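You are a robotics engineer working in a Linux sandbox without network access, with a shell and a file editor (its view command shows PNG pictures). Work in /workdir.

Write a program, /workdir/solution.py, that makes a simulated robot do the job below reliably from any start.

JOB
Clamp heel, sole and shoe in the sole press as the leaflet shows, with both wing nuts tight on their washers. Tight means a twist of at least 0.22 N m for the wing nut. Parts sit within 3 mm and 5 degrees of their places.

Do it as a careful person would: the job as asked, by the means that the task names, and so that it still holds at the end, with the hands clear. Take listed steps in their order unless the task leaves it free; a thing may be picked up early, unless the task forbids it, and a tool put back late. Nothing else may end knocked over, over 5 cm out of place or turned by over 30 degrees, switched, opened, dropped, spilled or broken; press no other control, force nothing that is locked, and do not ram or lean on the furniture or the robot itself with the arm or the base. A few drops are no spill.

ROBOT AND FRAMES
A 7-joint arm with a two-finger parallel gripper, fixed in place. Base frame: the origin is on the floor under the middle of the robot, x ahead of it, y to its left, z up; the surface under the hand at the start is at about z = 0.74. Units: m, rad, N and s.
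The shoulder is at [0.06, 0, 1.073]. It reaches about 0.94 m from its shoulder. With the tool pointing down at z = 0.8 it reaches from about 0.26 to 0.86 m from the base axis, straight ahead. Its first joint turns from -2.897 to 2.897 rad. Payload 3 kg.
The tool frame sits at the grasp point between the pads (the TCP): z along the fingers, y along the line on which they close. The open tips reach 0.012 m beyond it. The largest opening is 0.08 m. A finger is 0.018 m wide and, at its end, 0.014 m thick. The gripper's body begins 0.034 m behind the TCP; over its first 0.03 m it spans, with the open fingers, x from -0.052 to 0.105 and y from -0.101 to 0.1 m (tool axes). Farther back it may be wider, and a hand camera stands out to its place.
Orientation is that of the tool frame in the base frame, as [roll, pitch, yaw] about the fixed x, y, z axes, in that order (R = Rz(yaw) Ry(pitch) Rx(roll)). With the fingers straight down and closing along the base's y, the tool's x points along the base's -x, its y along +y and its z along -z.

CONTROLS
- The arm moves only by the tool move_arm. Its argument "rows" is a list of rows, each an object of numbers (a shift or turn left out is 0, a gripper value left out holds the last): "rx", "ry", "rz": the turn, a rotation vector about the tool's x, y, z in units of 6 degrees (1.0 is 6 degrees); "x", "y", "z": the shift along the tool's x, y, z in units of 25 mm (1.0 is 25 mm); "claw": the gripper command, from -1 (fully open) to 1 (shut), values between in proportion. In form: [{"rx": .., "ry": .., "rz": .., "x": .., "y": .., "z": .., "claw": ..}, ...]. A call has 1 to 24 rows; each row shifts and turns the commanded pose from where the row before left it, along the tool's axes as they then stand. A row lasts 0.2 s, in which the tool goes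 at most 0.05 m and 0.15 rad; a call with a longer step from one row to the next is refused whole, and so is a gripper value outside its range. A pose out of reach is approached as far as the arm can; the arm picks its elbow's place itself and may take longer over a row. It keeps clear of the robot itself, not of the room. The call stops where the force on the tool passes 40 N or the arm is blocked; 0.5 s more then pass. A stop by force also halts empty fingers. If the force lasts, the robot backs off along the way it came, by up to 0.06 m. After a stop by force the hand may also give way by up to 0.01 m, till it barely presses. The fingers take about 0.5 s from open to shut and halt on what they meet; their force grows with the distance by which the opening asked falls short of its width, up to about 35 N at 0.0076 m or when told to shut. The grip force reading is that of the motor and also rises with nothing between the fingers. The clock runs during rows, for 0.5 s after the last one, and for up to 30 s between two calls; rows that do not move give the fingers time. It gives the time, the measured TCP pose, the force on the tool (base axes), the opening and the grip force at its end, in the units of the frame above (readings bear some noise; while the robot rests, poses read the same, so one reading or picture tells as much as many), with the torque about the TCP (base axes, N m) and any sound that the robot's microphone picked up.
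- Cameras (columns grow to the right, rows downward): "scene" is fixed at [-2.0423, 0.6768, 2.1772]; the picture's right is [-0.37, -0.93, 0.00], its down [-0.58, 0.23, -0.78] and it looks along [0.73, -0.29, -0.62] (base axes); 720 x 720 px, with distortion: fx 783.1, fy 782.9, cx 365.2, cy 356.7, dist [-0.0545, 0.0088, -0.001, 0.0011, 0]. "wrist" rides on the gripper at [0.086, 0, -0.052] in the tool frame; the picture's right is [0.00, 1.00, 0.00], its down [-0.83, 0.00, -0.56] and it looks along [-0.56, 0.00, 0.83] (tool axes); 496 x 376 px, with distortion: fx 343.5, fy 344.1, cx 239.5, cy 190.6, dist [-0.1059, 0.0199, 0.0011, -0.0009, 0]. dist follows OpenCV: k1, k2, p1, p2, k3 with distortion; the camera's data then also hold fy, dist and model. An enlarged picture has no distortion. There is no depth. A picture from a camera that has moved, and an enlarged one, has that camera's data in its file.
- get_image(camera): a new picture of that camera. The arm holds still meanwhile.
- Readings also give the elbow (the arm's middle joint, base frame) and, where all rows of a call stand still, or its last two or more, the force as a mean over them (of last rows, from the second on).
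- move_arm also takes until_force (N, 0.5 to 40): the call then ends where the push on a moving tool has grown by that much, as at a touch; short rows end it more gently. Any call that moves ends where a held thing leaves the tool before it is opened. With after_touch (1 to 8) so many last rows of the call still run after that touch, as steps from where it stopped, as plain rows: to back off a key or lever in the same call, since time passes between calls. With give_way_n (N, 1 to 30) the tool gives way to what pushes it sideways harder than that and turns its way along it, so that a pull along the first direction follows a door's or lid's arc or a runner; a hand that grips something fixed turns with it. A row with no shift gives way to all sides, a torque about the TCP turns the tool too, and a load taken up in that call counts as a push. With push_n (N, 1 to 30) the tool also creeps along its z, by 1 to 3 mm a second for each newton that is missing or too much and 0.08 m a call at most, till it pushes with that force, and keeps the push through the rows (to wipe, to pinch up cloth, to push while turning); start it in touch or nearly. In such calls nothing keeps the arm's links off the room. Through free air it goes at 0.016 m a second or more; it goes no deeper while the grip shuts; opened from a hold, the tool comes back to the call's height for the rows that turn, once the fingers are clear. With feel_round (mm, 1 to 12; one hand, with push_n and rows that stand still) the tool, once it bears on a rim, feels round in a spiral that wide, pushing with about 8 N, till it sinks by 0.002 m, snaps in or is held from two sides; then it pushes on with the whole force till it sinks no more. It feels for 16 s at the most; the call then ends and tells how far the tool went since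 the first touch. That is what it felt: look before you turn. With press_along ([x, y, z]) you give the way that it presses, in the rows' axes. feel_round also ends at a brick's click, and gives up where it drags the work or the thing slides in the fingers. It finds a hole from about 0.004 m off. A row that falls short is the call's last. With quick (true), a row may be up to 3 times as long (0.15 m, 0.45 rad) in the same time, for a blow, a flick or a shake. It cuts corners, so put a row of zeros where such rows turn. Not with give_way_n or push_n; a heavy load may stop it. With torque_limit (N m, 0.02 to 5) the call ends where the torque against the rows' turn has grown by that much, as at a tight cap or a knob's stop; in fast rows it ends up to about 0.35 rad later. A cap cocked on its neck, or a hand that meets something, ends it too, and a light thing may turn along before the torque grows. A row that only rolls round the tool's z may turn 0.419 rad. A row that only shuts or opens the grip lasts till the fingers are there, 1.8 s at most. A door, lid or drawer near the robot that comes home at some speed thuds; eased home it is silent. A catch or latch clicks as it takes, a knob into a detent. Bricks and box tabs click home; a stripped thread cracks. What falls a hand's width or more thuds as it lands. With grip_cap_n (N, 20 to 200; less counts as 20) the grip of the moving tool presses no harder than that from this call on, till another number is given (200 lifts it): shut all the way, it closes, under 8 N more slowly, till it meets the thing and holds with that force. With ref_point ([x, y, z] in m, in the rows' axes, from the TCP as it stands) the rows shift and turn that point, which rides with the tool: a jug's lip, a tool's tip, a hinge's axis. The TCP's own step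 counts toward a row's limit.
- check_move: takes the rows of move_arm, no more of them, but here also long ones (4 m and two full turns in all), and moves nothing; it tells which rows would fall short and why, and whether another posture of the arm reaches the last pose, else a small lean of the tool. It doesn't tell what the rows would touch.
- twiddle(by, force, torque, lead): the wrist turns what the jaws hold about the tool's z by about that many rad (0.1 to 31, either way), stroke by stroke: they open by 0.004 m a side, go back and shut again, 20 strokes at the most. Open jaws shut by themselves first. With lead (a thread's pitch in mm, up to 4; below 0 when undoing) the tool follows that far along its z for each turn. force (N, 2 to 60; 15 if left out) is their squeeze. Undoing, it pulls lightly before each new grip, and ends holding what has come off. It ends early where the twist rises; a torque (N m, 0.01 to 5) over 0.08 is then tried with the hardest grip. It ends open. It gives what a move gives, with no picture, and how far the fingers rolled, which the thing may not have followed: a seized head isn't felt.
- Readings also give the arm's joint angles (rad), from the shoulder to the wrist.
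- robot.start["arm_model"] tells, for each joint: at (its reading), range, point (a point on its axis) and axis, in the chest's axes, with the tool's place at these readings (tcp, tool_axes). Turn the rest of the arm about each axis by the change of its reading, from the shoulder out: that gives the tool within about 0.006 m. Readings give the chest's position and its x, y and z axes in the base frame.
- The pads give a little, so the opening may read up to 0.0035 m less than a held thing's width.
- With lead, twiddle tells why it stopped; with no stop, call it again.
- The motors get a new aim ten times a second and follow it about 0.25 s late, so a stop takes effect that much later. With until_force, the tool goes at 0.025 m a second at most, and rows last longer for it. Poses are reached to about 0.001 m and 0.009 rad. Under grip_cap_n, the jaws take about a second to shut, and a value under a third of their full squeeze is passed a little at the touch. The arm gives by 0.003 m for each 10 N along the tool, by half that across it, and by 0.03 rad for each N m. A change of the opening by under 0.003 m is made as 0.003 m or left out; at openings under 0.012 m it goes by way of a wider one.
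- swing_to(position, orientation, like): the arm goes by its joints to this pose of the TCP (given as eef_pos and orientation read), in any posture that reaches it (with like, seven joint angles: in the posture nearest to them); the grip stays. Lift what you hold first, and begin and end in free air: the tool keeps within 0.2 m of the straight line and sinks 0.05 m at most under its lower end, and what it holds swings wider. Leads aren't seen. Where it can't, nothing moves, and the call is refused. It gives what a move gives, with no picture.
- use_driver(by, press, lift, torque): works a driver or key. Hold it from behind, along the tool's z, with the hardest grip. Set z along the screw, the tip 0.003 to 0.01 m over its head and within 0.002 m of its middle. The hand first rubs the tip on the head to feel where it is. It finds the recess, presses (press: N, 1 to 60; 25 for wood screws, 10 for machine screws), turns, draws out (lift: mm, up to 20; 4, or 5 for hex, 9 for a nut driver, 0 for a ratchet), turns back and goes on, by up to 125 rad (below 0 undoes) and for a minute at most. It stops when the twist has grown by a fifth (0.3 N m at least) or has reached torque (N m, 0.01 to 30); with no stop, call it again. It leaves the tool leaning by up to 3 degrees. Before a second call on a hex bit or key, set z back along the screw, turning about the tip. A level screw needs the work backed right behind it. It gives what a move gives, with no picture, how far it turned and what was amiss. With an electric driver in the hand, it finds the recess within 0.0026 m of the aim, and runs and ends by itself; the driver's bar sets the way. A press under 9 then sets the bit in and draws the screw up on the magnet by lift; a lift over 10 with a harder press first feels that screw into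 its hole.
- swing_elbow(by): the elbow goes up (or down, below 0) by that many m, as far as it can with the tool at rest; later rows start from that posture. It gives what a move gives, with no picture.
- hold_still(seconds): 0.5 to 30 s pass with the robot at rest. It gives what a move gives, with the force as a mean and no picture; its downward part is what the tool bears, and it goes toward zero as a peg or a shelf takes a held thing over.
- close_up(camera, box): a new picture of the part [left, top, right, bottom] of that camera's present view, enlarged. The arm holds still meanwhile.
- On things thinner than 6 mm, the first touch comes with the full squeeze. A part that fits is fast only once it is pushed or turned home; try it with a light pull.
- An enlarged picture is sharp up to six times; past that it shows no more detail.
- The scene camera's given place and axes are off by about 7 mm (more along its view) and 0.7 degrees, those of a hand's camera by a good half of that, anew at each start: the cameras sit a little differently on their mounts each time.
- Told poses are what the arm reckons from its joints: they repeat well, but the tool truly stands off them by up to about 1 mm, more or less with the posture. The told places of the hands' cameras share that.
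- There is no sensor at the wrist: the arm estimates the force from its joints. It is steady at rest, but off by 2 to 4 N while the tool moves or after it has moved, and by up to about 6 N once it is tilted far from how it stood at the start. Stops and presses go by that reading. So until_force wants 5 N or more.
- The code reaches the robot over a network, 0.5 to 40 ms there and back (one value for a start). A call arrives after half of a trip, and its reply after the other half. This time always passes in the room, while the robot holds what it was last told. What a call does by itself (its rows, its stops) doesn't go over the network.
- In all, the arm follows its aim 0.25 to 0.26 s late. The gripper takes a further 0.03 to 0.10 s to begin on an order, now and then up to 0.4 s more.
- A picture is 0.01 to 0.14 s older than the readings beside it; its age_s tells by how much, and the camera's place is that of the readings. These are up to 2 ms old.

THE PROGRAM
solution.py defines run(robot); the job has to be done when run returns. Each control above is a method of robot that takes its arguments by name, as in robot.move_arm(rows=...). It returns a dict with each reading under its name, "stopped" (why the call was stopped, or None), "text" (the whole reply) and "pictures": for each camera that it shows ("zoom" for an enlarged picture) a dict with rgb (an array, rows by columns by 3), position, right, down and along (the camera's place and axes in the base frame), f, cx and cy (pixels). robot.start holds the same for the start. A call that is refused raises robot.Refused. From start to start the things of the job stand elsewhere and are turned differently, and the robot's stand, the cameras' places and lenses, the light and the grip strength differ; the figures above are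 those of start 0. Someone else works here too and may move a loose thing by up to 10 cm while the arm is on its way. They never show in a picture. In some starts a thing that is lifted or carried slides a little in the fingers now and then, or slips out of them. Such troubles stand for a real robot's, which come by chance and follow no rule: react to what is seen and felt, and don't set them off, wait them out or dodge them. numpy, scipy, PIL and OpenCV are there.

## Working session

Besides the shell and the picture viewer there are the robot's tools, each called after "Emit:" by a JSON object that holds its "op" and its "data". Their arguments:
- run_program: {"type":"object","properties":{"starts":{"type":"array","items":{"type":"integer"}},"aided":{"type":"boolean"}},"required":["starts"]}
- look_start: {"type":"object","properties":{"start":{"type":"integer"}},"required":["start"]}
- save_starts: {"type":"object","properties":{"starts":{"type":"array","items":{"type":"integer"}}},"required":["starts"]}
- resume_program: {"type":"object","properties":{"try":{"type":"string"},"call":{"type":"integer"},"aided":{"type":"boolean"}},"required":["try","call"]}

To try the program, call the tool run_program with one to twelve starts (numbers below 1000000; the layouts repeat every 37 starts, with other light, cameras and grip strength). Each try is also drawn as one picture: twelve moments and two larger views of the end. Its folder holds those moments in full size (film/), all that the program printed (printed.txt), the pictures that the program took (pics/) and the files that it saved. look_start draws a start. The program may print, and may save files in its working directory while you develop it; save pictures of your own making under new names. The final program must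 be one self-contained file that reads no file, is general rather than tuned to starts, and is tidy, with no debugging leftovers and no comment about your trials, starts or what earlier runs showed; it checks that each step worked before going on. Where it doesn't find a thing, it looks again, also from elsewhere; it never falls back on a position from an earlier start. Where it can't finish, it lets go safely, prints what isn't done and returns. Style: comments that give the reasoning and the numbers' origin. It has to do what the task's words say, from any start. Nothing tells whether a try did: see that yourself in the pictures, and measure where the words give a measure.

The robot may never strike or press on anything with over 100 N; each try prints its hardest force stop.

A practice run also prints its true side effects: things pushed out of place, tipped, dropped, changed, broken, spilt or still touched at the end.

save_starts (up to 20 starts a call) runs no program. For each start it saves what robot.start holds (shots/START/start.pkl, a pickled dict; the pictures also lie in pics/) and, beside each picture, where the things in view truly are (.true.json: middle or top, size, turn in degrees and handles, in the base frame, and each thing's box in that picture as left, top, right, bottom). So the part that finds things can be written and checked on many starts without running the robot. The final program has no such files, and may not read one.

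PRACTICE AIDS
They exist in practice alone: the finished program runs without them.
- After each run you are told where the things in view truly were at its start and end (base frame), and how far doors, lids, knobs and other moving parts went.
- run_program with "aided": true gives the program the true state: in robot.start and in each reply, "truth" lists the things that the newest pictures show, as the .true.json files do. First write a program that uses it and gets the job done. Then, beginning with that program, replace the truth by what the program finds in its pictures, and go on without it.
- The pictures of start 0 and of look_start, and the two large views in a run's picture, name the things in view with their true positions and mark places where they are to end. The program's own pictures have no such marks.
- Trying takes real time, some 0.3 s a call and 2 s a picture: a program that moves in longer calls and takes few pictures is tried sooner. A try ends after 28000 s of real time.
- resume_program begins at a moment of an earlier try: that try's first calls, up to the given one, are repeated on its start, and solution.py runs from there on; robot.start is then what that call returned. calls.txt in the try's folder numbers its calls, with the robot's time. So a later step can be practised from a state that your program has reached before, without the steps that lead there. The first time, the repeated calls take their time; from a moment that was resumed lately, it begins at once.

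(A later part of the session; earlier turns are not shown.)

```bash
cd /workdir && cat src/f_job.py
```

```text
from e_plan import *
# ---------------------------------------------------------------- the job

WORK_AREA = (-510, -250, BENCH_TOP), (575, 230, 170)
SURE = 0.62   # in close pictures true poses agree to 0.7 or more, look-alikes to under 0.6
TIGHT, FIRM = 0.22, 0.5   # N m: asked for, and aimed at with readings that are off by up to 0.15
WOUND_OUT = -90           # the wrist's twist at the end of a stroke
OVER_WINGS = 54           # the opening that passes a nut's wings, 42 mm across


class Mishap(Exception):
    """A step went wrong and may be tried again."""


class Stuck(Exception):
    """The job can't go on."""


class Eyes:
    """Keeps the picture of the scene, and moves the hand about in it."""

    def __init__(self, robot):
        self.robot, self.arm = robot, Arm(robot)
        self.lens = robot.start["pictures"]["wrist"]
        self.mount, self.gain = CAMERA, None
        self.fixtures, self.parts = [], parts_in_order()
        self.load = None   # what the hand holds, with its pose in the tool frame

    def things(self, but=None):
        return [thing for thing in self.fixtures + self.parts if thing is not but and thing.pose is not None]

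    def planner(self, but=None):
        return Planner(self.arm, self.things(but) + [Thing(KEEP_OUT, np.eye(4)), Thing(COLUMN, shift(*self.arm.shoulder))])

    def travel(self, goal, but=None):
        arm = self.arm
        path = self.planner(but).route(arm.target, goal, arm.opening, self.load)
        if not arm.move(*path, pace=31 if self.load else 45, settle=2):
            raise Mishap("the hand was stopped on its way")

    def snap(self, point=None, field=None):
        """A picture: whole, or enlarged to field mm across at a point."""
        size = np.array(self.lens["rgb"].shape[1::-1])
        middle = half = size / 2
        if point is not None:
            seen = carry(inv(self.arm.pose @ self.mount), point)
            flat, (k1, k2) = seen[:2] / seen[2], self.lens["dist"][:2]
            middle = flat * (1 + k1 * (flat @ flat) + k2 * (flat @ flat) ** 2) * self.lens["f"] + [self.lens["cx"], self.lens["cy"]]
            half = half * min(1, field / seen[2] * self.lens["f"] / size[0])
            middle = np.clip(middle, half, size - half)
        picture = self.robot.close_up(camera="wrist", box=np.r_[middle - half, middle + half].tolist())["pictures"]["zoom"]
        gain = colour_gain([picture["rgb"]]) if self.gain is None else self.gain
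        return View(picture, self.arm.pose, self.mount, self.arm.opening, gain)

    def viewpoint(self, point, distance, heading, slant):
        """The tool's pose when the camera looks at a point, toward heading and slant off the vertical."""
        return shift(*point) @ turn(z=heading) @ turn(y=-slant) @ DOWN @ turn(z=90) @ shift(z=-distance) @ inv(self.mount)

    def look(self, point, distance, field, sides):
        """Pictures of a point from several sides, each (heading from the point's bearing, slant), or
        from as near them as the arm gets."""
        views, planner = [], self.planner()
        changes = sorted(((h, s, d) for h in range(-60, 61, 20) for s in range(-30, 31, 10) for d in (0, 60)),
                         key=lambda change: abs(change[0]) + 1.5 * abs(change[1]) + change[2] / 2)
        for heading, slant in sides:
            for h, s, d in changes:
                T = self.viewpoint(point, distance + d, self.arm.bearing(point) + heading + h, slant + s)
                if T[2, 3] > 110 and planner.room(T, self.arm.opening) > 30 and self.arm.reaches(T):
                    self.travel(T)
                    if planner.room(T, self.arm.opening) > 55:
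                        self.arm.raise_elbow()
                    views.append(self.snap(point, field))
                    break
        return views

    def move_frame(self, T, views):
        self.arm.frame = self.arm.frame @ T
        for view in views:
            view.tool, view.camera = inv(T) @ view.tool, inv(T) @ view.camera

    def find_press(self):
        """Sweeps the camera over the bench, high above everything on it, until the press shows."""
        arm = self.arm
        arm.frame = shift(z=749)   # a 9 mm board on the bench
        arm.move(shift(z=max(0, 310 - arm.target[2, 3])) @ arm.target)
        ahead = arm.bearing(arm.pose[:3, 3])
        for reach, swing in ((reach, swing) for reach in (580, 450) for swing in (0, 30, -30, 60, -60, 90, -90)):
            point = carry(shift(*arm.shoulder[:2]) @ turn(z=ahead + swing), (reach, 0, 0))
            T = self.viewpoint(point, 560, ahead + swing, 12)
            if arm.reaches(T) and arm.move(T, settle=2):
                arm.raise_elbow()
                view = self.snap()
                view.expect([], slack=8)
                score, pose = recognise(PRESS, [np.eye(4)], [view], (-400, -900, 5), (1000, 900, 25))
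                if score > 0.45 and view.shows(carry(pose, PRESS.points))[2].mean() > 0.7 and self.calibrate(pose):
                    return
        raise Stuck("the press was not found")

    def calibrate(self, pose):
        """Fits the press and the camera's place on the hand to pictures from all round."""
        arm, views, before = self.arm, [], self.arm.frame
        self.move_frame(shift(*pose[:2, 3]) @ turn(z=yaw_of(pose)), [])
        for x, field, heading, slant in ((0, 400, -70, 20), (-110, 260, 0, 5), (110, 260, 0, 40), (0, 400, 70, 20), (0, 400, 170, -25)):
            for change in (0, 10, 20, -10, -20, 30):
                T = self.viewpoint((x, 0, 12), 330 if x == 0 else 300, arm.bearing((0, 0)) + heading, slant + change)
                if T[2, 3] > 180 and arm.reaches(T):
                    arm.move(T, settle=2)
                    views.append(self.snap((x, 0, 12), field))
                    break
        gain = colour_gain([view.rgb for view in views])
        for view in views:
            view.balance(gain)
            view.expect([], slack=8)
        pose = np.eye(4)
        # The pictures hardly tell the bench's height from the camera's place along the tool, so the
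        # height stays near the one given.
        for reach, rise in ((16, 0), (2, 0.4)):
            pose = fit(PRESS, pose, views, (20, 20, rise, 0, 0, 5), reach, mount_spread=(6, 6, 6, 1, 1, 1))
        if len(views) < 4 or agreement(PRESS, pose, views) < SURE:
            arm.frame = before
            arm.move(shift(z=max(0, 310 - arm.target[2, 3])) @ arm.target)
            return False
        self.mount, self.gain = inv(views[0].tool) @ views[0].camera, gain
        self.move_frame(pose, [])
        self.fixtures = [Thing(PRESS, np.eye(4)), Thing(BOARD, np.eye(4))]
        return True

    def find_leaflet(self):
        """Until it is found, the leaflet is taken to stand right behind the board."""
        leaflet = Thing(LEAFLET, shift(0, 200, BENCH_TOP))
        self.fixtures.append(leaflet)
        views = []
        for side in ((0, 30), (25, 25), (-25, 25)):
            views += self.look((0, 190, 40), 520, 1000, [side])
            for view in views:
                view.expect(self.things(but=leaflet))
            poses = [fit(LEAFLET, shift(x, 250, BENCH_TOP), views, STANDING, 70) for x in (-100, 0, 100)]
            score, pose = best_of(LEAFLET, poses, views)
            if score > 0.55:
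                leaflet.pose = pose
                return

    def survey(self, wanted, attempt=0):
        """Seeks parts in wide pictures of the whole work area; each attempt looks from another side."""
        side = ((0, 10), (30, 25), (-30, 25), (150, 5))[attempt % 4]
        points = [(x, -20, 0) for x in (-300, 0, 260, 400)][::1 if self.arm.pose[0, 3] < 0 else -1]
        views = [view for point in points
                 for view in self.look(point, 470, 1000, [(side[0] + 90 - self.arm.bearing(point), side[1])])]
        for part in wanted:
            part.pose = None
        for part in sorted(wanted, key=lambda part: (part.shape is not SHOE, -part.shape.size)):
            for view in views:
                view.expect(self.things())
            score, pose = recognise(part.shape, part.rests, views, *WORK_AREA, self.things())
            part.pose = pose if score > 0.4 else None

    def refit_press(self, views, but=None):
        """The board lies loose and may have been pushed a little; this also takes out the arm's local error."""
        for view in views:
            held = [Thing(self.load.shape, view.tool @ self.load.pose)] if self.load else []
            view.expect(self.things(but)[1:] + held)
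        self.move_frame(fit(PRESS, np.eye(4), views, (1.5, 1.5, 0.15, 0, 0, 0.1), 2), views)

    def inspect(self, part, attempt=0):
        """Looks closely at where the part is thought to be. True if it is there; else its pose becomes
        the best new guess, or None."""
        middle, size = part.middle, part.shape.size
        sides = [(-50 + 20 * (attempt % 3), 32), (10, 8), (65 + 20 * (attempt % 3), 32)]
        views = self.look(middle, 250 + 0.42 * size, 1.25 * size + 60, sides[::1 if self.arm.twist(self.arm.pose) < 10 else -1])
        if norm(middle - part.goal[:3, 3]) < 50:
            self.refit_press(views)
        for view in views:
            view.expect(self.things(but=part))
        half = size / 2 + 35
        low, high = np.maximum(middle - half, WORK_AREA[0]), np.minimum(middle + half, WORK_AREA[1])
        score, pose = recognise(part.shape, part.rests, views, low, high, self.things(but=part), [part.pose])
        part.pose = pose if score > 0.35 else None
        if score < SURE or norm(part.middle - middle) > 25 + size / 10:
            return False
        # What seems to lie nearly flat does lie flat; the fit is better for knowing that.
        if tilt_of(pose) < 4:
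            flat = shift(*part.middle) @ turn(z=yaw_of(pose)) @ shift(*-part.shape.middle)
            flat = fit(part.shape, flat, views, STANDING, 2)
            if agreement(part.shape, flat, views) > score - 0.04:
                part.pose = flat
        # Nor does a part sink into the board or hover just over it.
        height = clearance(placed([part]), placed([Thing(BOARD, np.eye(4))]))
        if abs(height) < 1.5 and abs(clearance(placed([Thing(part.shape, shift(z=-height) @ part.pose)]),
                                               placed([Thing(BOARD, np.eye(4))]))) < 0.05:
            part.pose = shift(z=-height / 2) @ part.pose
        return True

    def locate(self, part):
        for attempt in range(6):
            if part.pose is None:
                self.survey([other for other in self.parts if not other.fitted], attempt // 2)
            if part.pose is not None and self.inspect(part, attempt):
                return
        raise Stuck(f"the {part.name} was not found")


class Hands(Eyes):
    """Brings parts to their places."""

    def holds(self, width):
        """Whether the fingers are on something that wide; the pads give by up to 3.5 mm."""
        return -5 < self.arm.opening - width < 3

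    def lower(self, goal, pace, force=6):
        """Goes toward goal until it touches something, and tells how far short it is."""
        self.arm.move(goal, pace=pace, settle=1, until_force=force)
        return (self.arm.pose - goal)[2, 3]

    def pick(self, part, grasp):
        arm = self.arm
        arm.jaws(80)
        self.travel(part.pose @ grasp.pose @ shift(z=-HOVER))
        # Someone may have moved the part meanwhile. From here its place is also seen best.
        view = self.snap()
        view.expect(self.things(but=part))
        pose = fit(part.shape, part.pose, [view], (1.5, 1.5, 0.2, 0, 0, 0.5), 3)
        if agreement(part.shape, pose, [view]) < 0.5:
            raise Mishap(f"the {part.name} is no longer where it was")
        part.pose, tool = pose, pose @ grasp.pose
        arm.jaws(grasp.opening)
        if self.lower(tool @ shift(z=-4), 5, force=8) > 3:
            raise Mishap(f"the fingers met something at the {part.name}")
        arm.trim(tool @ shift(z=-4))
        # Where every millimetre of depth counts, the hand goes on until fingertips or palm touch.
        if self.lower(shift(z=-2 * grasp.by_touch) @ tool, 0.8) > 2 * grasp.by_touch + 2.5:
            raise Mishap(f"the fingers met something at the {part.name}")
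        if arm.reply["stopped"]:
            arm.move(shift(z=0.4) @ arm.target)
        arm.jaws(*np.arange(grasp.opening - 4, grasp.width - 5, -4), 0)
        if not self.holds(grasp.width):
            raise Mishap(f"the fingers missed the {part.name}")
        self.source = part.pose
        self.load = Thing(part.shape, shift(z=(inv(arm.pose) @ tool)[2, 3]) @ inv(grasp.pose))
        lifted = shift(z=12) @ arm.target
        if not arm.move(lifted, pace=4, until_force=15) or not arm.move(lifted @ shift(z=-25), pace=12):
            raise Mishap(f"the {part.name} did not come up")

    def see_load(self, part, views):
        """Measures how the part sits in the fingers. It can slide along the pads and pivot between them."""
        if part.shape is SHOE:   # the hand hides the last, by which the shoe is known
            return
        for view in views:
            view.expect([])
        riding = [copy(view) for view in views]
        for view in riding:
            view.camera = self.mount
        shape, held = part.shape, self.load.pose
        steady = fit(shape, held, riding, (1, 0.3, 0.3, 0.05, 0.1, 0.3), 2, about=np.eye(4))
        slid = [fit(shape, shift(z=z) @ held, riding, (6, 1, 6, 1, 10, 3), reach, about=np.eye(4))
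                for z, reach in ((0, 2), (2, 2), (0, 6), (4, 10))]
        score, pose = best_of(shape, slid, riding)
        self.load.pose = pose if score > max(0.5, agreement(shape, steady, riding) + 0.05) else steady

    def put(self, part, grasp, pose, fitting):
        """Carries the held part to a pose and lowers it until it rests. The fingers stay shut."""
        arm = self.arm
        over = shift(z=part.drop_in if fitting else 12 - part.shape.corners[:, 2].min() / 3) @ pose
        views = []
        if fitting and part.spins:   # with the camera right over the stud, its place is seen best
            ahead = carry(turn(z=heading_of(pose @ grasp.pose)), (60, 0, 25))
            self.travel(shift(*ahead) @ over @ inv(self.load.pose), but=part)
            views.append(self.snap())
        self.travel(shift(z=8) @ over @ inv(self.load.pose), but=part)
        if not self.holds(grasp.width):
            raise Mishap(f"the {part.name} slipped out")
        views.append(self.snap())
        self.see_load(part, views[-1:])
        if fitting:
            self.refit_press(views, but=part)
        tool = pose @ inv(self.load.pose)
        if gap_between(tool, pose @ grasp.pose)[1] > 3 and \
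                self.planner(but=part).release_cost(grasp._replace(pose=inv(self.load.pose)), pose) == np.inf:
            raise Mishap(f"the {part.name} turned in the fingers")
        self.lower(over @ inv(self.load.pose), 4)
        arm.trim(over @ inv(self.load.pose))
        # On top of a pin or stud, a part stands this much too high, or more.
        too_high = 1.2 if fitting and part.shape is NUT else 6
        short = self.lower(shift(z=-2.5) @ tool, 1.5 if part.spins else 2.5) - 2.5
        for width in (3, 6) * fitting:
            if short > too_high:
                arm.feel(width)
                short = (arm.pose - tool)[2, 3]
        if short > too_high or not self.holds(grasp.width):
            raise Mishap(f"the {part.name} did not go down")

    def let_go(self, wide=False):
        """Opens slowly, so that a tilted part rolls down along the finger, and draws the hand out."""
        arm = self.arm
        arm.jaws(*np.minimum(np.arange(max(arm.opening - 4, 14), 84 if wide else max(arm.opening, 14) + 12, 3.5), 80))
        self.load = None
        arm.move(arm.target @ shift(z=-HOVER), pace=12)

    def recover(self, part, grasp):
        """After a mishap: a part that is still held goes back to where it came from."""
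        arm = self.arm
        if self.load and self.holds(grasp.width):
            with suppress(Mishap):
                self.travel(shift(z=20) @ self.source @ inv(self.load.pose), but=part)
        if self.load and self.holds(grasp.width):
            self.lower(shift(z=BENCH_TOP - (arm.target @ self.load.pose)[2, 3]) @ arm.target, 2)
        self.let_go()

    def bring(self, part, only_upright=False):
        """Looks, moves the part one step nearer its place, and looks again, until it is there."""
        for _ in range(10):
            grasp = None
            try:
                self.locate(part)
                if part.is_in_place() or (only_upright and tilt_of(part.pose) < 30):
                    return
                _, grasp, pose, rest = self.planner(but=part).plan(part)
                if not grasp:
                    raise Mishap(f"the {part.name} can't be taken as it lies")
                self.pick(part, grasp)
                self.put(part, grasp, pose, fitting=rest is None)
                part.pose = pose if rest is None else rest
                if rest is None and part.shape is NUT:
                    self.start_thread(part)
                self.let_go(wide=tilt_of(inv(pose) @ part.pose) > 3)
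            except (Mishap, self.robot.Refused) as mishap:
                print(f"Trying again: {mishap}.")
                if grasp:
                    self.recover(part, grasp)
                part.pose = None   # other things may have been moved as well, so all are sought anew
        raise Stuck(f"the {part.name} could not be fitted")


class Job(Hands):
    """Works the wing nuts, and keeps the order of the steps."""

    def start_thread(self, nut):
        """Two thirds of a turn about the held nut's own axis, pressing lightly, let the thread take."""
        arm = self.arm
        axis = (arm.target @ self.load.pose)[:3, 3]
        arm.follow([shift(*axis) @ turn(z=-angle) @ shift(*-axis) @ arm.target for angle in range(8, 241, 8)],
                   push_n=5, torque_limit=0.3)
        arm.aim = arm.told.copy()
        nut.pose = shift(z=-0.7) @ nut.goal @ turn(z=yaw_of(arm.pose @ self.load.pose))

    def reach_nut(self, nut):
        """Sets the open fingers beside the hub, with the wrist wound back for a stroke."""
        arm = self.arm

        def beside():
            T = tool_at(*nut.pose[:2, 3], NUT_SEAT + 15.5, yaw_of(nut.pose))   # fingertips just over the washer
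            return T if 10 < arm.twist(T) <= 190 else T @ turn(z=180)

        arm.jaws(OVER_WINGS)
        self.travel(shift(z=HOVER) @ beside())
        arm.raise_elbow()
        views = [self.snap(nut.middle, 90)]
        views[0].expect(self.things(but=nut))
        poses = [fit(NUT, nut.pose @ turn(z=a), views, (1, 1, 0.2, 0, 0, 15), 4) for a in range(0, 180, 20)]
        score, pose = best_of(NUT, poses, views)
        if score < 0.5:
            raise Mishap(f"the {nut.name} is not on its stud")
        nut.pose = pose
        arm.move(shift(z=30) @ beside())
        if self.lower(beside(), 5, force=8) > 3:
            raise Mishap(f"the fingers met something at the {nut.name}")
        arm.trim(beside())

    def leave_nut(self):
        self.arm.aim = self.arm.told.copy()
        self.arm.move(shift(z=HOVER) @ self.arm.target, pace=20)

    def screw(self, nut, angle, pressed=0):
        """Turns a free-running nut on, stroke by stroke, the first ones pressed."""
        arm = self.arm
        self.reach_nut(nut)
        place = arm.pose[:3, 3]
        while True:
            arm.jaws(0)
            before = arm.twist(arm.pose)
            stroke = min(angle, before - WOUND_OUT)
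            free = arm.roll(stroke, 15, torque_limit=0.3, **({"push_n": 4} if pressed > 0 else {}))
            gone = before - arm.twist(arm.pose)
            nut.pose = nut.pose @ turn(z=-gone) @ shift(z=-PITCH * gone / 360)
            angle, pressed = angle - stroke, pressed - 1
            arm.jaws(OVER_WINGS)
            arm.aim = arm.told.copy()
            if angle < 10 or not free:
                return self.leave_nut()
            arm.roll(-180, 23)
            if norm(arm.pose[:3, 3] - place) > 0.9:
                arm.trim(tool_at(*place, heading_of(arm.pose)))

    def gap_under(self, nut, washer):
        """The gap between a nut and its washer, from low pictures that show both."""
        views = self.look(washer.middle + [0, 0, 8], 260, 75, [(-70, 52), (50, 52), (150, 45)])
        spread = (1, 1, 4, 0, 0, 15)
        for view in views:
            view.expect(self.things(but=nut))
        poses = [fit(NUT, shift(z=z - nut.pose[2, 3]) @ nut.pose, views, spread, 4) for z in (NUT_START, NUT_SEAT + 2)]
        score, pose = best_of(NUT, poses, views)
        if score < SURE:
            raise Mishap(f"the {nut.name} is not on its stud")
        nut.pose = pose
        for view in views:
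            view.expect(self.things(but=washer))
        return nut.pose[2, 3] - fit(WASHER, washer.goal, views, (1, 1, 2, 0, 0, 0), 2)[2, 3] - (NUT_SEAT - BAR_TOP)

    def tighten(self, nut):
        """Gives a nut a quarter turn. If it comes to bear, it goes on in small steps until the twist is
        well over the one asked for. The pads slip on the hub then, until the wings meet their edges."""
        arm = self.arm
        self.reach_nut(nut)
        arm.jaws(0)
        twist, end = 0, max(WOUND_OUT, arm.twist(arm.pose) - 170)
        if not arm.roll(90, 3.8, torque_limit=0.2):
            while twist < FIRM and arm.twist(arm.target) > end and arm.roll(2 if twist > 0.3 else 4, 2):
                twist = arm.torque
        arm.jaws(OVER_WINGS)
        twist -= max(arm.torque, 0)   # what is read with open fingers is the reading's own error
        self.leave_nut()
        return twist > 1.5 * TIGHT

    def clamp(self):
        """The bar rocks on the shoe, so both nuts come down to their washers before either bears."""
        washers, nuts = self.parts[4:6], self.parts[6:]
        for nut, washer in zip(nuts, washers):
            gap = nut.pose[2, 3] - NUT_SEAT
            for _ in range(5):
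                if gap > 2.2:
                    self.screw(nut, (gap - 1) / PITCH * 360, pressed=2 * (gap > 6))
                gap = self.gap_under(nut, washer)
                if gap <= 2.2:
                    break
            else:
                raise Mishap(f"the {nut.name} does not run down")
            if gap > 0.2:
                self.screw(nut, gap / PITCH * 360)
        # Drawing up one nut can ease the other, so it takes a second round in which both are firm.
        firm = 0
        for nut in nuts * 10:
            firm = firm + 1 if self.tighten(nut) else 0
            if firm == 4:
                return
        raise Mishap("the wing nuts did not come tight")

    def work(self):
        self.arm.jaws(80)
        self.find_press()
        self.find_leaflet()
        self.survey(self.parts)
        # A bar that lies on its side is set on its stands while there is still room round the press.
        bar = self.parts[3]
        if bar.pose is None or tilt_of(bar.pose) > 30:
            self.bring(bar, only_upright=True)
        for part in self.parts:
            self.bring(part)
            part.fitted = True
        self.clamp()

    def withdraw(self):
        self.arm.move(shift(z=max(0, 280 - self.arm.target[2, 3])) @ self.arm.target, pace=25)


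def run(robot):
    job = Job(robot)
    try:
        job.work()
    except (Stuck, Mishap, robot.Refused) as trouble:
        print(f"Not done: {trouble}.")
    job.withdraw()
```

```bash
cd /workdir && cat src/c_sight.py; cat harness.py ed.py lg.sh rp.py d4.py
```

```text
from b_models import *
# ---------------------------------------------------------------- seeing

# With the board scaled to BOARD_COLOUR, each material keeps to one curve from shade to light:
# red minus green and green minus blue at these levels of green, then the range of green.
BOARD_COLOUR = np.array([146.0, 131, 105])
LEVELS = (0, 20, 50, 100, 170)
COLOURS = {
    "wood": ((0, 7, 12, 14.5, 15), (0, 9, 16, 24, 28), (0, 300)),
    "tan": ((0, 17, 26, 30, 27), (0, 14, 26, 38, 50), (15, 300)),
    "brass": ((3, 14, 20, 25, 25), (0, 17, 37, 65, 85), (8, 300)),
    "yellow": ((0, 3, 7, 11, 13), (0, 17, 40, 70, 85), (70, 300)),
    "brown": ((4, 15, 15, 14, 14), (0, 7, 6, 5, 5), (5, 70)),
    "red": ((25, 50, 74, 90, 90), (0, 9, 15, 20, 20), (0, 130)),
    "green": ((0, -5, -9, -11, -10), (0, 1, 2, 2, 2), (15, 170)),
    "grey": ((0, 1, 1, 1, 0), (0, 0, 0, 0, -2), (0, 300)),
}
NAMES = list(COLOURS)


def colour_gain(pictures):
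    """The factors that bring the light wood in the pictures to BOARD_COLOUR."""
    pixels = np.vstack([rgb[::4, ::4].reshape(-1, 3) for rgb in pictures]) + 1.0
    red, blue = pixels[:, 0] / pixels[:, 1], pixels[:, 2] / pixels[:, 1]
    wood = pixels[(red > 1.02) & (red < 1.3) & (blue > 0.66) & (blue < 0.92)]
    if len(wood) < 100:
        return np.ones(3)
    return BOARD_COLOUR / np.median(wood[wood[:, 1] >= np.percentile(wood[:, 1], 30)], axis=0)


def pick_up(image, places):
    """The image's values at places (..., 2) between the pixels."""
    flat = places.reshape(-1, 1, 2).astype(np.float32)
    values = [cv2.remap(image, flat[i:i + 30000], None, cv2.INTER_LINEAR, borderMode=cv2.BORDER_REPLICATE)
              for i in range(0, len(flat), 30000)]
    return np.concatenate(values or [[]]).reshape(places.shape[:-1] + image.shape[2:])


class View:
    """An undistorted picture of the hand camera, with the poses of camera and tool in the press frame."""

    def __init__(self, picture, tool, mount, opening, gain):
        self.rgb, self.f = picture["rgb"], picture["f"]
        self.centre = np.array([picture["cx"], picture["cy"]]) - 0.5
        self.size = np.array(self.rgb.shape[1::-1])
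        self.tool, self.camera, self.opening = tool, tool @ mount, opening
        self.balance(gain)

    def balance(self, gain):
        """Works out for each pixel how likely each material is."""
        self.image = cv2.GaussianBlur((self.rgb * gain).astype(np.float32), (0, 0), 0.8)
        smooth = cv2.GaussianBlur(self.image, (0, 0), 0.7)
        smooth[(self.rgb.min(2) > 200) & (np.ptp(self.rgb, axis=2) < 22)] = 250 * gain[0]   # glaring white has no cast left
        red, green, blue = cv2.split(smooth)
        odds = []
        for warm, yellow, (darkest, lightest) in COLOURS.values():
            warm, yellow = np.interp(green, LEVELS, warm), np.interp(green, LEVELS, yellow)
            expected = np.minimum(green + warm, 255 * gain[0])   # red is the first to be overexposed
            misfit = ((red - expected) / (2.5 + 0.1 * abs(warm))) ** 2 \
                + ((green - blue - yellow) / (3 + 0.12 * abs(yellow))) ** 2 \
                + ((green - np.clip(green, darkest, lightest)) / 6) ** 2
            odds.append((1 + misfit / 6) ** -6 / (1 + 0.02 * abs(warm) + 0.02 * abs(yellow)))
        self.share = dict(zip(NAMES, (odds / (sum(odds) + 1e-4)).astype(np.float32)))

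    def project(self, points):
        """Pixel places and depths of points in the press frame."""
        seen = carry(inv(self.camera), points)
        return seen[..., :2] / np.maximum(seen[..., 2:], 1) * self.f + self.centre, seen[..., 2]

    def rays(self, places):
        ahead = np.concatenate([(places - self.centre) / self.f, np.ones_like(places[..., :1])], -1)
        return ahead @ self.camera[:3, :3].T

    def paint(self, things, grow=0.0):
        """Depth and colour number of the things at every second pixel."""
        pixels = np.dstack(np.meshgrid(*(np.arange(0.0, n, 2) for n in self.size)))
        depth, colour = np.full(pixels.shape[:2], 1e6, np.float32), np.full(pixels.shape[:2], -1)
        for thing in things:
            eye = carry(inv(thing.pose), self.camera[:3, 3])
            for solid in thing.shape.solids:
                places, far = self.project(carry(thing.pose, solid.corners))
                margin = 2 + 2 * grow * self.f / max(far.min(), 1) + 1e6 * (far.min() < 1)
                (u0, v0), (u1, v1) = np.clip([places.min(0) - margin, places.max(0) + margin], 0, 2000).astype(int) // 2
                patch = np.s_[v0:v1, u0:u1]
                if depth[patch].size:
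                    rays = self.rays(pixels[patch].reshape(-1, 2)) @ thing.pose[:3, :3]
                    met = solid.hit(eye, rays, grow).reshape(depth[patch].shape)
                    colour[patch][met < depth[patch]] = NAMES.index(solid.looks) if solid.looks else -1
                    depth[patch] = np.minimum(depth[patch], met)
        return depth, colour

    def expect(self, things, slack=1.5):
        """Notes where the fingers and known things hide the view, and whose colour they account for."""
        depth, colour = self.paint(things, 0.5)
        hand = self.paint([Thing(fingers(round(self.opening)), self.tool)], slack)[0]
        colour[hand < depth] = NAMES.index("grey")
        self.depth = cv2.erode(np.minimum(depth, hand), np.ones((3, 3)))
        self.taken = {name: cv2.dilate(np.float32(colour == k), np.ones((3, 3))) for k, name in enumerate(NAMES)}

    def shows(self, points):
        """Pixel places and depths of points, and whether each is in the picture and not hidden."""
        places, depth = self.project(points)
        inside = (places > 3).all(-1) & (places < self.size - 4).all(-1) & (depth > 20)
        u, v = np.moveaxis(np.clip(places, 0, self.size - 2).round().astype(int) // 2, -1, 0)
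        return places, depth, inside & (depth < self.depth[v, u] + 3 + 4 * depth / self.f)

    def match(self, shape, pose, reach, by_colour):
        """Seeks the shape's edges up to reach mm to either side of where the pose puts them.

        Gives the edge points, the directions of search, the distances found and their weights. By
        colour only the outline is sought, which is sure from afar; else every edge, which is exact."""
        index, colour = shape.edges_from(carry(inv(pose), self.camera[:3, 3]))
        points = carry(pose, shape.points[index])
        places, depth, keep = self.shows(points)
        keep &= (colour != "") | (not by_colour)
        if not keep.any():
            return np.zeros((0, 3)), np.zeros((0, 3)), np.zeros(0), np.zeros(0)
        index, colour, points, places, depth = index[keep], colour[keep], points[keep], places[keep], depth[keep]
        out = unit(np.cross(points - self.camera[:3, 3], shape.along[index] @ pose[:3, :3].T))
        out[(out * (shape.normals[index].sum(1) @ pose[:3, :3].T)).sum(1) < 0] *= -1
        across = (out @ self.camera[:3, :3])[:, :2]
        scale, across = norm(across, axis=1) * depth / self.f, unit(across)
        span = max(2.0, reach / np.median(scale))
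        pace = max(0.5, span / 16)
        half = 5 if by_colour else 1
        steps = np.arange(-np.ceil(span / pace) - half - 1, np.ceil(span / pace) + half + 2) * pace
        lines = places[:, None] + across[:, None] * steps[:, None]
        if by_colour:
            values = np.zeros(lines.shape[:2])
            for name in set(colour):
                own = lines[colour == name]
                values[colour == name] = pick_up(self.share[name], own) * (pick_up(self.taken[name], own) < 0.5)
            sums = np.cumsum(values, 1) - values / 2
            change = (2 * sums[:, half:-half] - sums[:, :-2 * half] - sums[:, 2 * half:]) / half / 0.6
        else:
            aside = across[:, None, ::-1] * [1.5, -1.5]
            values = sum(pick_up(self.image, lines + k * aside) for k in (-1, 0, 1)) / 3
            change = norm(values[:, 2:] - values[:, :-2], axis=2) / 8
        steps = steps[half + 1:-half - 1]
        before, here, after = change[:, :-2], change[:, 1:-1], change[:, 2:]
        peaks = here * ((here > before) & (here >= after))
        best = np.arange(len(points)), (peaks * np.exp(-0.8 * (steps / span) ** 2)).argmax(1)
        fine = (before - after)[best] / np.minimum((before - 2 * here + after)[best], -1e-6) / 2
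        found = (steps[best[1]] + np.clip(fine, -1, 1) * pace) * scale
        return points, out, found, np.clip(1.4 * peaks[best] - 0.4, 0, 1)


def motion(axes, lever):
    """Turns small shifts and turns (degrees) on given axes into those of a point lever away from them."""
    return np.block([[axes, np.radians(np.cross(axes.T, lever).T)], [np.zeros((3, 3)), axes]])


FREE = (30, 30, 30, 20, 20, 20)      # how far a fit may go: mm along x, y, z, then degrees about them
STANDING = (30, 30, 3, 0, 0, 20)


def fit(shape, pose, views, spread, reach, mount_spread=(0,) * 6, about=None):
    """Fits a pose that is up to reach mm off to the views. The spread counts on the axes of about, if
    given. With mount_spread it also corrects the camera's place on the hand, in all views alike."""
    rounds = [(r, True) for r in np.geomspace(reach, 2.5, int(2 + reach ** 0.5)) if reach > 2] \
        + [(1.6, False), (1.2, False), (0.8, False), (0.8, False)]
    spread, gone = np.r_[spread, mount_spread], np.zeros(12)
    jitter = np.diag([0.25] * 3 + [0.04] * 3) ** 2   # what each view's own pose is off by
    for reach, by_colour in rounds:
        middle = carry(pose, shape.middle)
        axes = shift(*middle) if about is None else about
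        own = motion(axes[:3, :3], middle - axes[:3, 3])
        matches = [view.match(shape, pose, reach, by_colour) for view in views]
        step = np.zeros(12)
        for _ in range(4):
            stiffness, pull = np.eye(12), -gone
            for view, (points, out, found, weight) in zip(views, matches):
                link = np.c_[own, -motion(view.camera[:3, :3], middle - view.camera[:3, 3])] * spread
                slope = np.c_[out, np.radians(np.cross(points - middle, out))]
                miss = found - slope @ link @ step
                weight = weight / (1 + (miss / (0.1 + reach / 3)) ** 2) / (0.5 + reach / 3) ** 2
                H, g = slope.T * weight @ slope, slope.T @ (weight * found)
                soften = link.T @ inv(np.eye(6) + H @ jitter)
                stiffness, pull = stiffness + soften @ H @ link, pull + soften @ g
            step = np.linalg.solve(stiffness, pull)
        gone = gone + step
        pose = axes @ nudge((step * spread)[:6]) @ inv(axes) @ pose
        for view in views:
            view.camera = view.camera @ nudge((step * spread)[6:])
    return pose


def agreement(shape, pose, views):
    """From 0 to 1: how well colours fill the shape and end at its outline, and edges lie on its edges."""
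    filled = area = met = sought = 0.0
    for view in views:
        depth, colour = view.paint([Thing(shape, pose)])
        scale = np.median(depth[depth < 1e6]) / view.f if depth.min() < 1e6 else 1
        band = 2 * int(min(shape.size / 5, 15) / scale / 2) + 1
        around = (cv2.dilate(np.uint8(colour >= 0), np.ones((band, band))) > 0) & (depth == 1e6)
        for name in shape.colours:
            share, own = view.share[name][::2, ::2], (colour == NAMES.index(name)) & (depth < view.depth + 3)
            filled += share[own].sum() * scale ** 2
            area += (own.sum() + share[around & (view.taken[name] == 0)].sum()) * scale ** 2
        found, weight = view.match(shape, pose, 2, False)[2:]
        met += (np.sqrt(weight) * (abs(found) < 0.45 + 0.6 * scale)).sum()
        sought += len(found)
    return np.sqrt(filled / (area + 1) * met / (sought + 5))


def preference(shape, pose, other, views):
    """The area (mm²) whose colour speaks for one pose rather than the other, less that which speaks against."""
    area = 0.0
    for view in views:
        for T, sign in ((pose, 1), (other, -1)):
            depth, colour = view.paint([Thing(shape, T)])
            for name in shape.colours:
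                own = (colour == NAMES.index(name)) & (depth < view.depth + 3) & (view.taken[name] == 0)
                area += sign * ((2 * view.share[name][::2, ::2][own] - 1) * (2 * depth[own] / view.f) ** 2).sum()
    return area


def footprint(shape, rest):
    """Points just under the top of a resting shape, by colour, and points beside it; from its middle."""
    place = rest @ shift(*-shape.middle)
    corners = carry(place, shape.corners)
    border = min(shape.size / 8, 10)
    low, high = corners.min(0) - 2 * border, corners.max(0) + 2 * border
    cell = np.sqrt(np.prod((high - low)[:2]) / 900)
    grid = np.mgrid[low[0]:high[0]:cell, low[1]:high[1]:cell, 0:1].reshape(3, -1).T
    eye = np.array([0, 0, 1e5])
    hits = np.array([s.hit(carry(inv(place), eye), (grid - eye) @ rest[:3, :3]) for s in shape.solids])
    inside = hits.min(0) < np.inf
    tops = eye + (grid - eye)[inside] * hits.min(0)[inside, None] - [0, 0, 1.5]
    colour = np.array([s.colour or "" for s in shape.solids])[hits.argmin(0)[inside]]
    main = tops[colour == shape.colours[0]]
    away = norm(grid[:, None, :2] - main[:, :2], axis=2)
    beside = np.c_[grid[:, :2], main[away.argmin(1), 2]][abs(away.min(1) - 1.3 * border) < cell]
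    groups = [(name, tops[colour == name], weight) for name, weight in zip(shape.colours, (1, 0.3))]
    return [(name, points[::1 + len(points) // 40], weight)
            for name, points, weight in groups + [(shape.colours[0], beside, -0.8)] if len(points)]


def presence(views, name, points):
    """How surely a colour is at points in space: its least share in the views that show them."""
    least = np.full(points.shape[:-1], 2.0)
    for view in views:
        places, _, shown = view.shows(points)
        share = view.share[name].copy()
        share[cv2.resize(view.taken[name], share.shape[::-1]) > 0] *= 0.4
        least[shown] = np.minimum(least[shown], pick_up(share, places[shown]))
    return np.where(least > 1, 0.3, least)


def guesses(shape, rests, views, low, high, ground, count=6):
    """Likely poses within a box: many are thrown over the shape's colour, and the best are varied."""
    chance, name, seeds = np.random.default_rng(0), shape.colours[0], []
    for view in views:
        mask = (view.share[name][::2, ::2] > 0.5) & (view.taken[name] == 0)
        if mask.any():
            # A patch counts no more than the shape could cover, so that large ones don't take all throws.
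            eye, patch = view.camera[:3, 3], cv2.connectedComponents(np.uint8(mask))[1][mask]
            odds = 1 / np.maximum(np.bincount(patch)[patch], 0.1 * (shape.size * view.f / eye[2]) ** 2)
            rays = view.rays(chance.choice(np.argwhere(mask)[:, ::-1] * 2.0, 8000, p=odds / odds.sum()))
            seeds.append(eye + rays * ((chance.uniform(low[2], high[2], 8000) - eye[2]) / rays[:, 2])[:, None])
    seeds = np.vstack(seeds + [np.zeros((0, 3))])
    seeds = seeds[((seeds > low) & (seeds < high)).all(1)]
    seeds = seeds[presence(views, name, seeds) > 0.35]
    if ground:
        seeds = seeds[distance_to(ground, seeds) < 0.6 * shape.size]
    found = []
    for rest in rests * (len(seeds) > 0):
        groups = footprint(shape, rest)
        turns = Rotation.from_euler("z", chance.uniform(0, 360, (3000, 1)), degrees=True)
        places = chance.choice(seeds, 3000) - turns.apply(chance.choice(groups[0][1], 3000))
        loose = np.ones(6)
        if not ground:
            places[:, 2], loose[2:5] = shape.middle[2], 0
        for width in (1, 0.7, 0.5, 0.3, 0.2, 0):
            axes = turns.as_matrix().swapaxes(1, 2)
            score = sum(weight * presence(views, colour, places[:, None] + points @ axes).mean(1)
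                        for colour, points, weight in groups)
            ends = places[:, None] + np.array([[0.5, 0, 0], [-0.5, 0, 0]]) * shape.size @ axes
            best, left = [], score.copy()
            for _ in range(count + 6):   # the best ones that differ from each other
                best.append(left.argmax())
                left[norm(ends - ends[best[-1]], axis=2).max(1) < shape.size / 4] = -9
            if width:
                again = np.repeat(best, 60)
                vary = chance.normal(size=(len(again), 6)) * width * loose
                vary[::60] = 0
                places = places[again] + vary[:, :3] * (2 + shape.size / 25)
                turns = Rotation.from_rotvec(vary[:, 3:] * [3, 3, 10], degrees=True) * turns[again]
        for i in best:
            pose = shift(*places[i]) @ turn(*turns[i].as_rotvec(degrees=True)) @ rest @ shift(*-shape.middle)
            found.append((score[i], pose))
    found.sort(key=lambda entry: -entry[0])
    return [pose for score, pose in found[:count] if score > 0.3]


def best_of(shape, poses, views):
    """The pose that agrees best, as (agreement, pose)."""
    return max(((agreement(shape, pose, views), pose) for pose in poses), key=lambda entry: entry[0],
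               default=(0.0, None))


def recognise(shape, rests, views, low, high, known=(), hints=()):
    """Finds a shape within a box, as (agreement, pose). It lies on or against the known things; with
    none, it stands upright at height zero. Hints are poses to try besides the guesses."""
    reach, spread, ground = min(12, shape.size / 7), FREE if known else STANDING, placed(known)
    poses = []
    for guess, far in [(pose, reach) for pose in guesses(shape, rests, views, low, high, ground)] \
            + [(pose, far) for pose in hints for far in (2, reach)]:
        found = Thing(shape, fit(shape, guess, views, spread, far))
        for _ in range(3):   # one view alone tells heights badly: what floats goes down its line of sight
            gap = clearance(placed([found]), ground) if known else 0
            eyes = [view.camera[:3, 3] for view in views if view.shows(found.middle)[2]]
            rests_there = -12 < gap < 6   # the shapes have no holes, so a stud seems to be inside them
            poses += [found.pose] * bool(rests_there)
            if rests_there or not eyes:
                break
            sunk = shift(*gap * unit(found.middle - np.mean(eyes, 0))) @ found.pose
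            found.pose = fit(shape, sunk, views, np.multiply(spread, (1, 1, 0, 1, 1, 1)), 2)
    pose = best_of(shape, poses, views)[1]
    if pose is None:
        return 0.0, None
    # Some parts look much alike when turned end for end. Only where the two differ is there anything to go by.
    pose = best_of(shape, [pose, fit(shape, pose, views, spread, 2)], views)[1]
    twin = pose @ shift(*shape.middle) @ turn(z=180) @ shift(*-shape.middle)
    both = [best_of(shape, [T], views) for T in (pose, fit(shape, twin, views, spread, reach))]
    lead = both[0][0] - both[1][0]
    return both[int((lead if abs(lead) > 0.1 else preference(shape, pose, twin, views)) < 0)]
import sys; sys.path.insert(0,"/workdir/src")
import pickle,time,traceback,os
import f_job
from f_job import *
np.set_printoptions(precision=1,suppress=True,linewidth=200)
TN={'heel':'heel block','sole':'leather sole','shoe':'small patent shoe','bar':'press bar','washer':'press washer','wing':'wing nut'}
def six(T): return None if T is None else '(%.1f %.1f %.1f y%.1f t%.1f)'%(*T[:3,3],np.degrees(np.arctan2(T[1,0],T[0,0])),tilt_of(T))
class Spy:
    def __init__(s,r,n=0): s.r=r;s.start=r.start;s.Refused=r.Refused;s.n=n;s.truth=[];s.time=0
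    def __getattr__(s,k):
        def f(**a):
            s.n+=1
            try: d=getattr(s.r,k)(**a)
            except s.r.Refused as e: print('   REFUSED',k,str(e)[:150]);raise
            if k=='close_up': s.truth=d.get('truth',[])
            else:
                s.time=d.get('time',s.time)
                if d.get('stopped') and 'as was asked' not in d['stopped']: print('   #%d STOP'%s.n,d['stopped'][:110])
                if norm(d.get('contact_force',0))>15: print('   #%d FORCE'%s.n,d['contact_force'])
            return d
        return f
class Dev(Job):
    def __init__(s,robot,n=0): super().__init__(Spy(robot,n));s.L=[];s.tag='';s.states={}
    def travel(s,*a,**k):
        try: super().travel(*a,**k)
        except Mishap: s.say('  travel failed',six(inv(a[0])@s.arm.pose),s.state(),s.arm.reply['joint angles']);raise
    def say(s,*a): print('#%d %.0fs v%d'%(s.robot.n,s.robot.time,len(s.L)),*a)
    def state(s): A=s.arm;return '%s h%.1f F%s M%.2f o%.1f q3 %.1f'%(A.pose[:3,3],heading_of(A.pose),np.array(A.reply['contact_force']),A.torque,A.opening,A.reply['joint angles'][2])
    def err(s,part,pose=None):
        pose=part.pose if pose is None else pose
        T=[(carry(inv(s.arm.frame),np.multiply(t['centre'],1000)),wrap(t['yaw']-yaw_of(s.arm.frame)),t['tilt']) for t in s.robot.truth if t['name']==TN[part.name.split()[0]]]
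        if not T: return ''
        if pose is None: return 'truly %s'%[(p.round().tolist(),round(y),t) for p,y,t in T]
        c=carry(pose,part.shape.middle);p,y,t=min(T,key=lambda q:norm(q[0]-c));return 'truth-%s y%.0f t%d'%(p-c,y,t)
    def snap(s,*a):
        v=super().snap(*a);s.L.append(dict(tag=s.tag,n=s.robot.n,pic=dict(rgb=v.rgb,f=v.f,cx=v.centre[0]+.5,cy=v.centre[1]+.5),told=s.arm.told,opening=v.opening,truth=s.robot.truth,W=s.arm.frame,poses=[t.pose for t in s.fixtures+s.parts],load=s.load and s.load.pose));return v
    def keep(s): s.states[s.robot.n]=dict(W=s.arm.frame,aim=s.arm.aim,mount=s.mount,gain=s.gain,fix=[t.pose for t in s.fixtures],parts=[(p.pose,p.fitted) for p in s.parts])
    def restore(s,run,n):
        D=pickle.load(open('/workdir/runs/%s/rec.pkl'%run,'rb'));d=D['states'][n];s.arm.frame=d['W'];s.arm.aim=d['aim'];s.mount=d['mount'];s.gain=d['gain']
        s.fixtures=[Thing(a,b) for a,b in zip((PRESS,BOARD,LEAFLET),d['fix'])]
        for p,(T,f) in zip(s.parts,d['parts']): p.pose=T;p.fitted=f
    def calibrate(s,p): s.tag='cal';r=super().calibrate(p);s.say('cal',r,six(s.arm.frame),(inv(CAMERA)@s.mount)[:3,3]);return r
    def find_leaflet(s): s.tag='leaflet';super().find_leaflet();s.say('leaflet',six(s.fixtures[-1].pose),[(carry(inv(s.arm.frame),np.multiply(t['centre'],1000)),round(wrap(t['yaw']-yaw_of(s.arm.frame)))) for t in s.robot.truth if 'leaf' in t['name']])
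    def survey(s,*a): s.tag='survey';super().survey(*a);s.say('survey',[None if p.pose is None else p.middle[:2].round().astype(int).tolist() for p in s.parts])
    def inspect(s,p,*a): s.tag='inspect '+p.name;r=super().inspect(p,*a);s.say('inspect',p.name,r,'%.2f'%LAST[0],six(p.pose),s.err(p));return r
    def refit_press(s,*a,**k): W=s.arm.frame;super().refit_press(*a,**k);s.say('  refit',six(inv(W)@s.arm.frame))
    def locate(s,p): s.keep();s.say('LOCATE',p.name);return super().locate(p)
    def pick(s,p,g):
        s.tag='pick '+p.name;T=p.pose@g.pose;s.say('pick w%.0f c%.0f tw%.0f ln%.0f'%(g.width,g.cost,s.arm.twist(T),norm(lean_of(T))),'tips'*int(g.by_touch));B=p.pose;super().pick(p,g);s.say('  picked',(p.pose-B)[:3,3],s.state())
    def see_load(s,p,v): B=s.load.pose;super().see_load(p,v);s.say('  load',carry(s.load.pose,p.shape.middle)-carry(B,p.shape.middle),rotvec(s.load.pose@inv(B)),s.err(p,v[-1].tool@s.load.pose))
    def put(s,p,g,T,fitting):
        s.tag='put '+p.name;s.say('put',six(T),'ln%.0f'%norm(lean_of(T@g.pose)))
        try: super().put(p,g,T,fitting)
        finally: s.say('  down',s.load and six(s.arm.pose@s.load.pose),s.state())
    def start_thread(s,n): super().start_thread(n);s.say('  started',six(s.arm.pose@s.load.pose),s.state())
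    def reach_nut(s,n): s.tag='reach';B=n.pose;super().reach_nut(n);s.say('  reach',six(n.pose),'dyaw %.0f'%(wrap(2*(yaw_of(n.pose)-yaw_of(B)))/2),s.err(n))
    def leave_nut(s): s.say('  leave',s.state());super().leave_nut()
    def screw(s,n,*a,**k): s.keep();r=super().screw(n,*a,**k);s.say('screw',n.name[-4:],np.array(a),r);return r
    def gap_under(s,n,w): s.tag='gap';z=n.pose[2,3];r=super().gap_under(n,w);s.say('gap %.2f z %.2f expected %.2f'%(r,n.pose[2,3],z),s.err(n));return r
    def tighten(s,n):
        s.keep();M=[];o=s.arm.roll
        def roll(*a,**k): r=o(*a,**k);M.append(s.arm.torque);return r
        s.arm.roll=roll
        try: r=super().tighten(n)
        finally: del s.arm.roll
        s.say('tighten',n.name[-4:],r,len(M),M[-5:]);return r
    def clamp(s): s.keep();s.say('CLAMP');super().clamp()
    def save(s): pickle.dump(dict(L=s.L,states=s.states,start=dict(s.robot.start),mount=s.mount,gain=s.gain),open('rec.pkl','wb'))
LAST=[0];_r=f_job.recognise
def rec(*a,**k): r=_r(*a,**k);LAST[0]=r[0];return r
f_job.recognise=rec
def go(robot,body=None,resume=None):
    if resume:
        D=pickle.load(open('/workdir/runs/%s/rec.pkl'%resume[0],'rb'));now=robot.start;spy=Spy(robot);spy.start=D['start'];robot=type('R',(),dict(start=D['start'],Refused=robot.Refused,__getattr__=lambda s,k,r=robot:getattr(r,k)))()
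    J=Dev(robot,resume[1] if resume else 0)
    if resume: J.arm.take(now if 'eef_pos' in now else J.robot.hold_still(seconds=0.5));J.restore(*resume)
    try: (body or Dev.work)(J);J.say('DONE')
    except (Stuck,Mishap) as e: J.say('NOT DONE',e)
    except Exception: print(traceback.format_exc()[-900:])
    finally: J.save()
    J.withdraw()
def quiet(robot,*a,**k):
    import contextlib
    with open('log.txt','w',buffering=1) as f,contextlib.redirect_stdout(f): go(robot,*a,**k)
    L=open('log.txt').read().splitlines();print('\n'.join([l for l in L if l.startswith('Trying')][:4]+L[-1:]))
def sub(f,a,b,n=1):
    f='/workdir/src/'+{'a':'a_geom','b':'b_models','c':'c_sight','d':'d_arm','e':'e_plan','f':'f_job','h':'../harness'}[f]+'.py'
    s=open(f).read();assert s.count(a)>=1,(f,a);assert n==0 or s.count(a)==1,('many',a);open(f,'w').write(s.replace(a,b))
#!/bin/bash
# lg.sh run pattern before after
grep -v "refit\|LOCATE" runs/$1/log.txt | grep -B${3:-3} -A${4:-2} -m${5:-9} -E "$2" | cut -c1-${6:-190}
"""offline replay helpers"""
import sys,pickle,time
sys.path.insert(0,'/workdir');sys.path.insert(0,'/workdir/src')
from harness import *
from dv import classes,draw
from mont import mont
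def load(run): return pickle.load(open('/workdir/runs/%s/rec.pkl'%run,'rb'))
class R0:
    class Refused(Exception): pass
def job(D,v):
    """the job as it stood when view v was taken"""
    r=R0();r.start=D['start'];J=Job(r);l=D['L'][v]
    J.arm.frame=l['W'];J.arm.told=l['told'].copy();J.arm.aim=l['told'].copy();J.arm.opening=l['opening'];J.mount=D['mount'];J.gain=D['gain']
    n=len(l['poses'])-8
    J.fixtures=[Thing(a,b) for a,b in zip((PRESS,BOARD,LEAFLET),l['poses'][:n])]
    for p,T in zip(J.parts,l['poses'][n:]): p.pose=T
    return J
def view(D,v,W=None): l=D['L'][v];return View(l['pic'],inv(l['W'] if W is None else W)@l['told'],D['mount'],l['opening'],D['gain'])
def raw(D,v): return np.ascontiguousarray(D['L'][v]['pic']['rgb'][::-1,::-1,::-1])
def true(D,v,name,W=None):
    l=D['L'][v];W=l['W'] if W is None else W
    return [(carry(inv(W),np.multiply(t['centre'],1000)),wrap(t['yaw']-yaw_of(W)),t['tilt']) for t in l['truth'] if name in t['name']]
def why(J,p,gi=0,pitches=(0,)):
    P=J.planner(but=p);A=J.arm;g=p.grips[gi]
    for side in (0,180):
      for pitch in pitches:
        for nm,pose in (('here',p.pose),('goal',p.goal)):
          T=pose@g.frame@turn(z=side)@turn(y=pitch)@DOWN@shift(z=-g.ahead);hv=T@shift(z=-55)
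          if T[2,2]>-0.6: continue
          print(nm,side,pitch,'tw%d'%A.twist(T),[int(A.reaches(X)) for X in (T,hv,shift(z=90)@hv)],'f%.1f hand%.1f self%.1f out%s strain%.1f'%(P.finger_room(T,g.width+10,g.width),clearance(placed([Thing(HAND,T)]),P.obstacles),clearance(placed([Thing(HAND,T)]),placed([Thing(p.shape,pose)])),[round(P.room(X,g.width+10)) for X in (T@shift(z=-18),hv,shift(z=90)@hv)],P.strain(T,g.width+10)))
from rp import *
from t5 import desc
def simulate(J,verbose=False):
    for p,up in [(J.parts[3],1)]+[(p,0) for p in J.parts]:
        for k in range(3):
            if up and tilt_of(p.pose)<30: break
            t=time.time();pl=J.planner(p);G=pl.grasps(p);plan=pl.plan(p);d=plan.rest is None
            if not plan.grasp: print('  NOPLAN',p.name,len(G),six(p.pose));break
            g,T=plan[1:3];a=p.pose@g.pose;b=T@g.pose
            if not d or g.cost>12 or verbose: print('  ',p.name[:6],'t%.0f'%tilt_of(p.pose),'direct' if d else 'detour t%.0f'%tilt_of(T),len(G),'w%.0f c%.0f'%(g.width,plan.cost),desc(J,a),desc(J,b),'%.0fs'%(time.time()-t))
            p.pose=T if d else plan.rest
            if d: break
        if not up: p.pose=p.goal
if __name__=='__main__':
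  for r in sys.argv[1:]:
    D=load(r);I=[i for i,l in enumerate(D['L']) if l['tag']=='survey'][:4];J=job(D,I[0]);it=iter([[view(D,i) for i in I]]+[[]]*9);J.look=lambda *a:next(it);J.survey(J.parts)
    for p in J.parts:
        if tilt_of(p.pose)<6:
            p.pose=upright(p.pose);p.pose[2,3]=min((-9,0,8,56),key=lambda z:abs(z-p.pose[2,3]))
    print(r);simulate(J)
```

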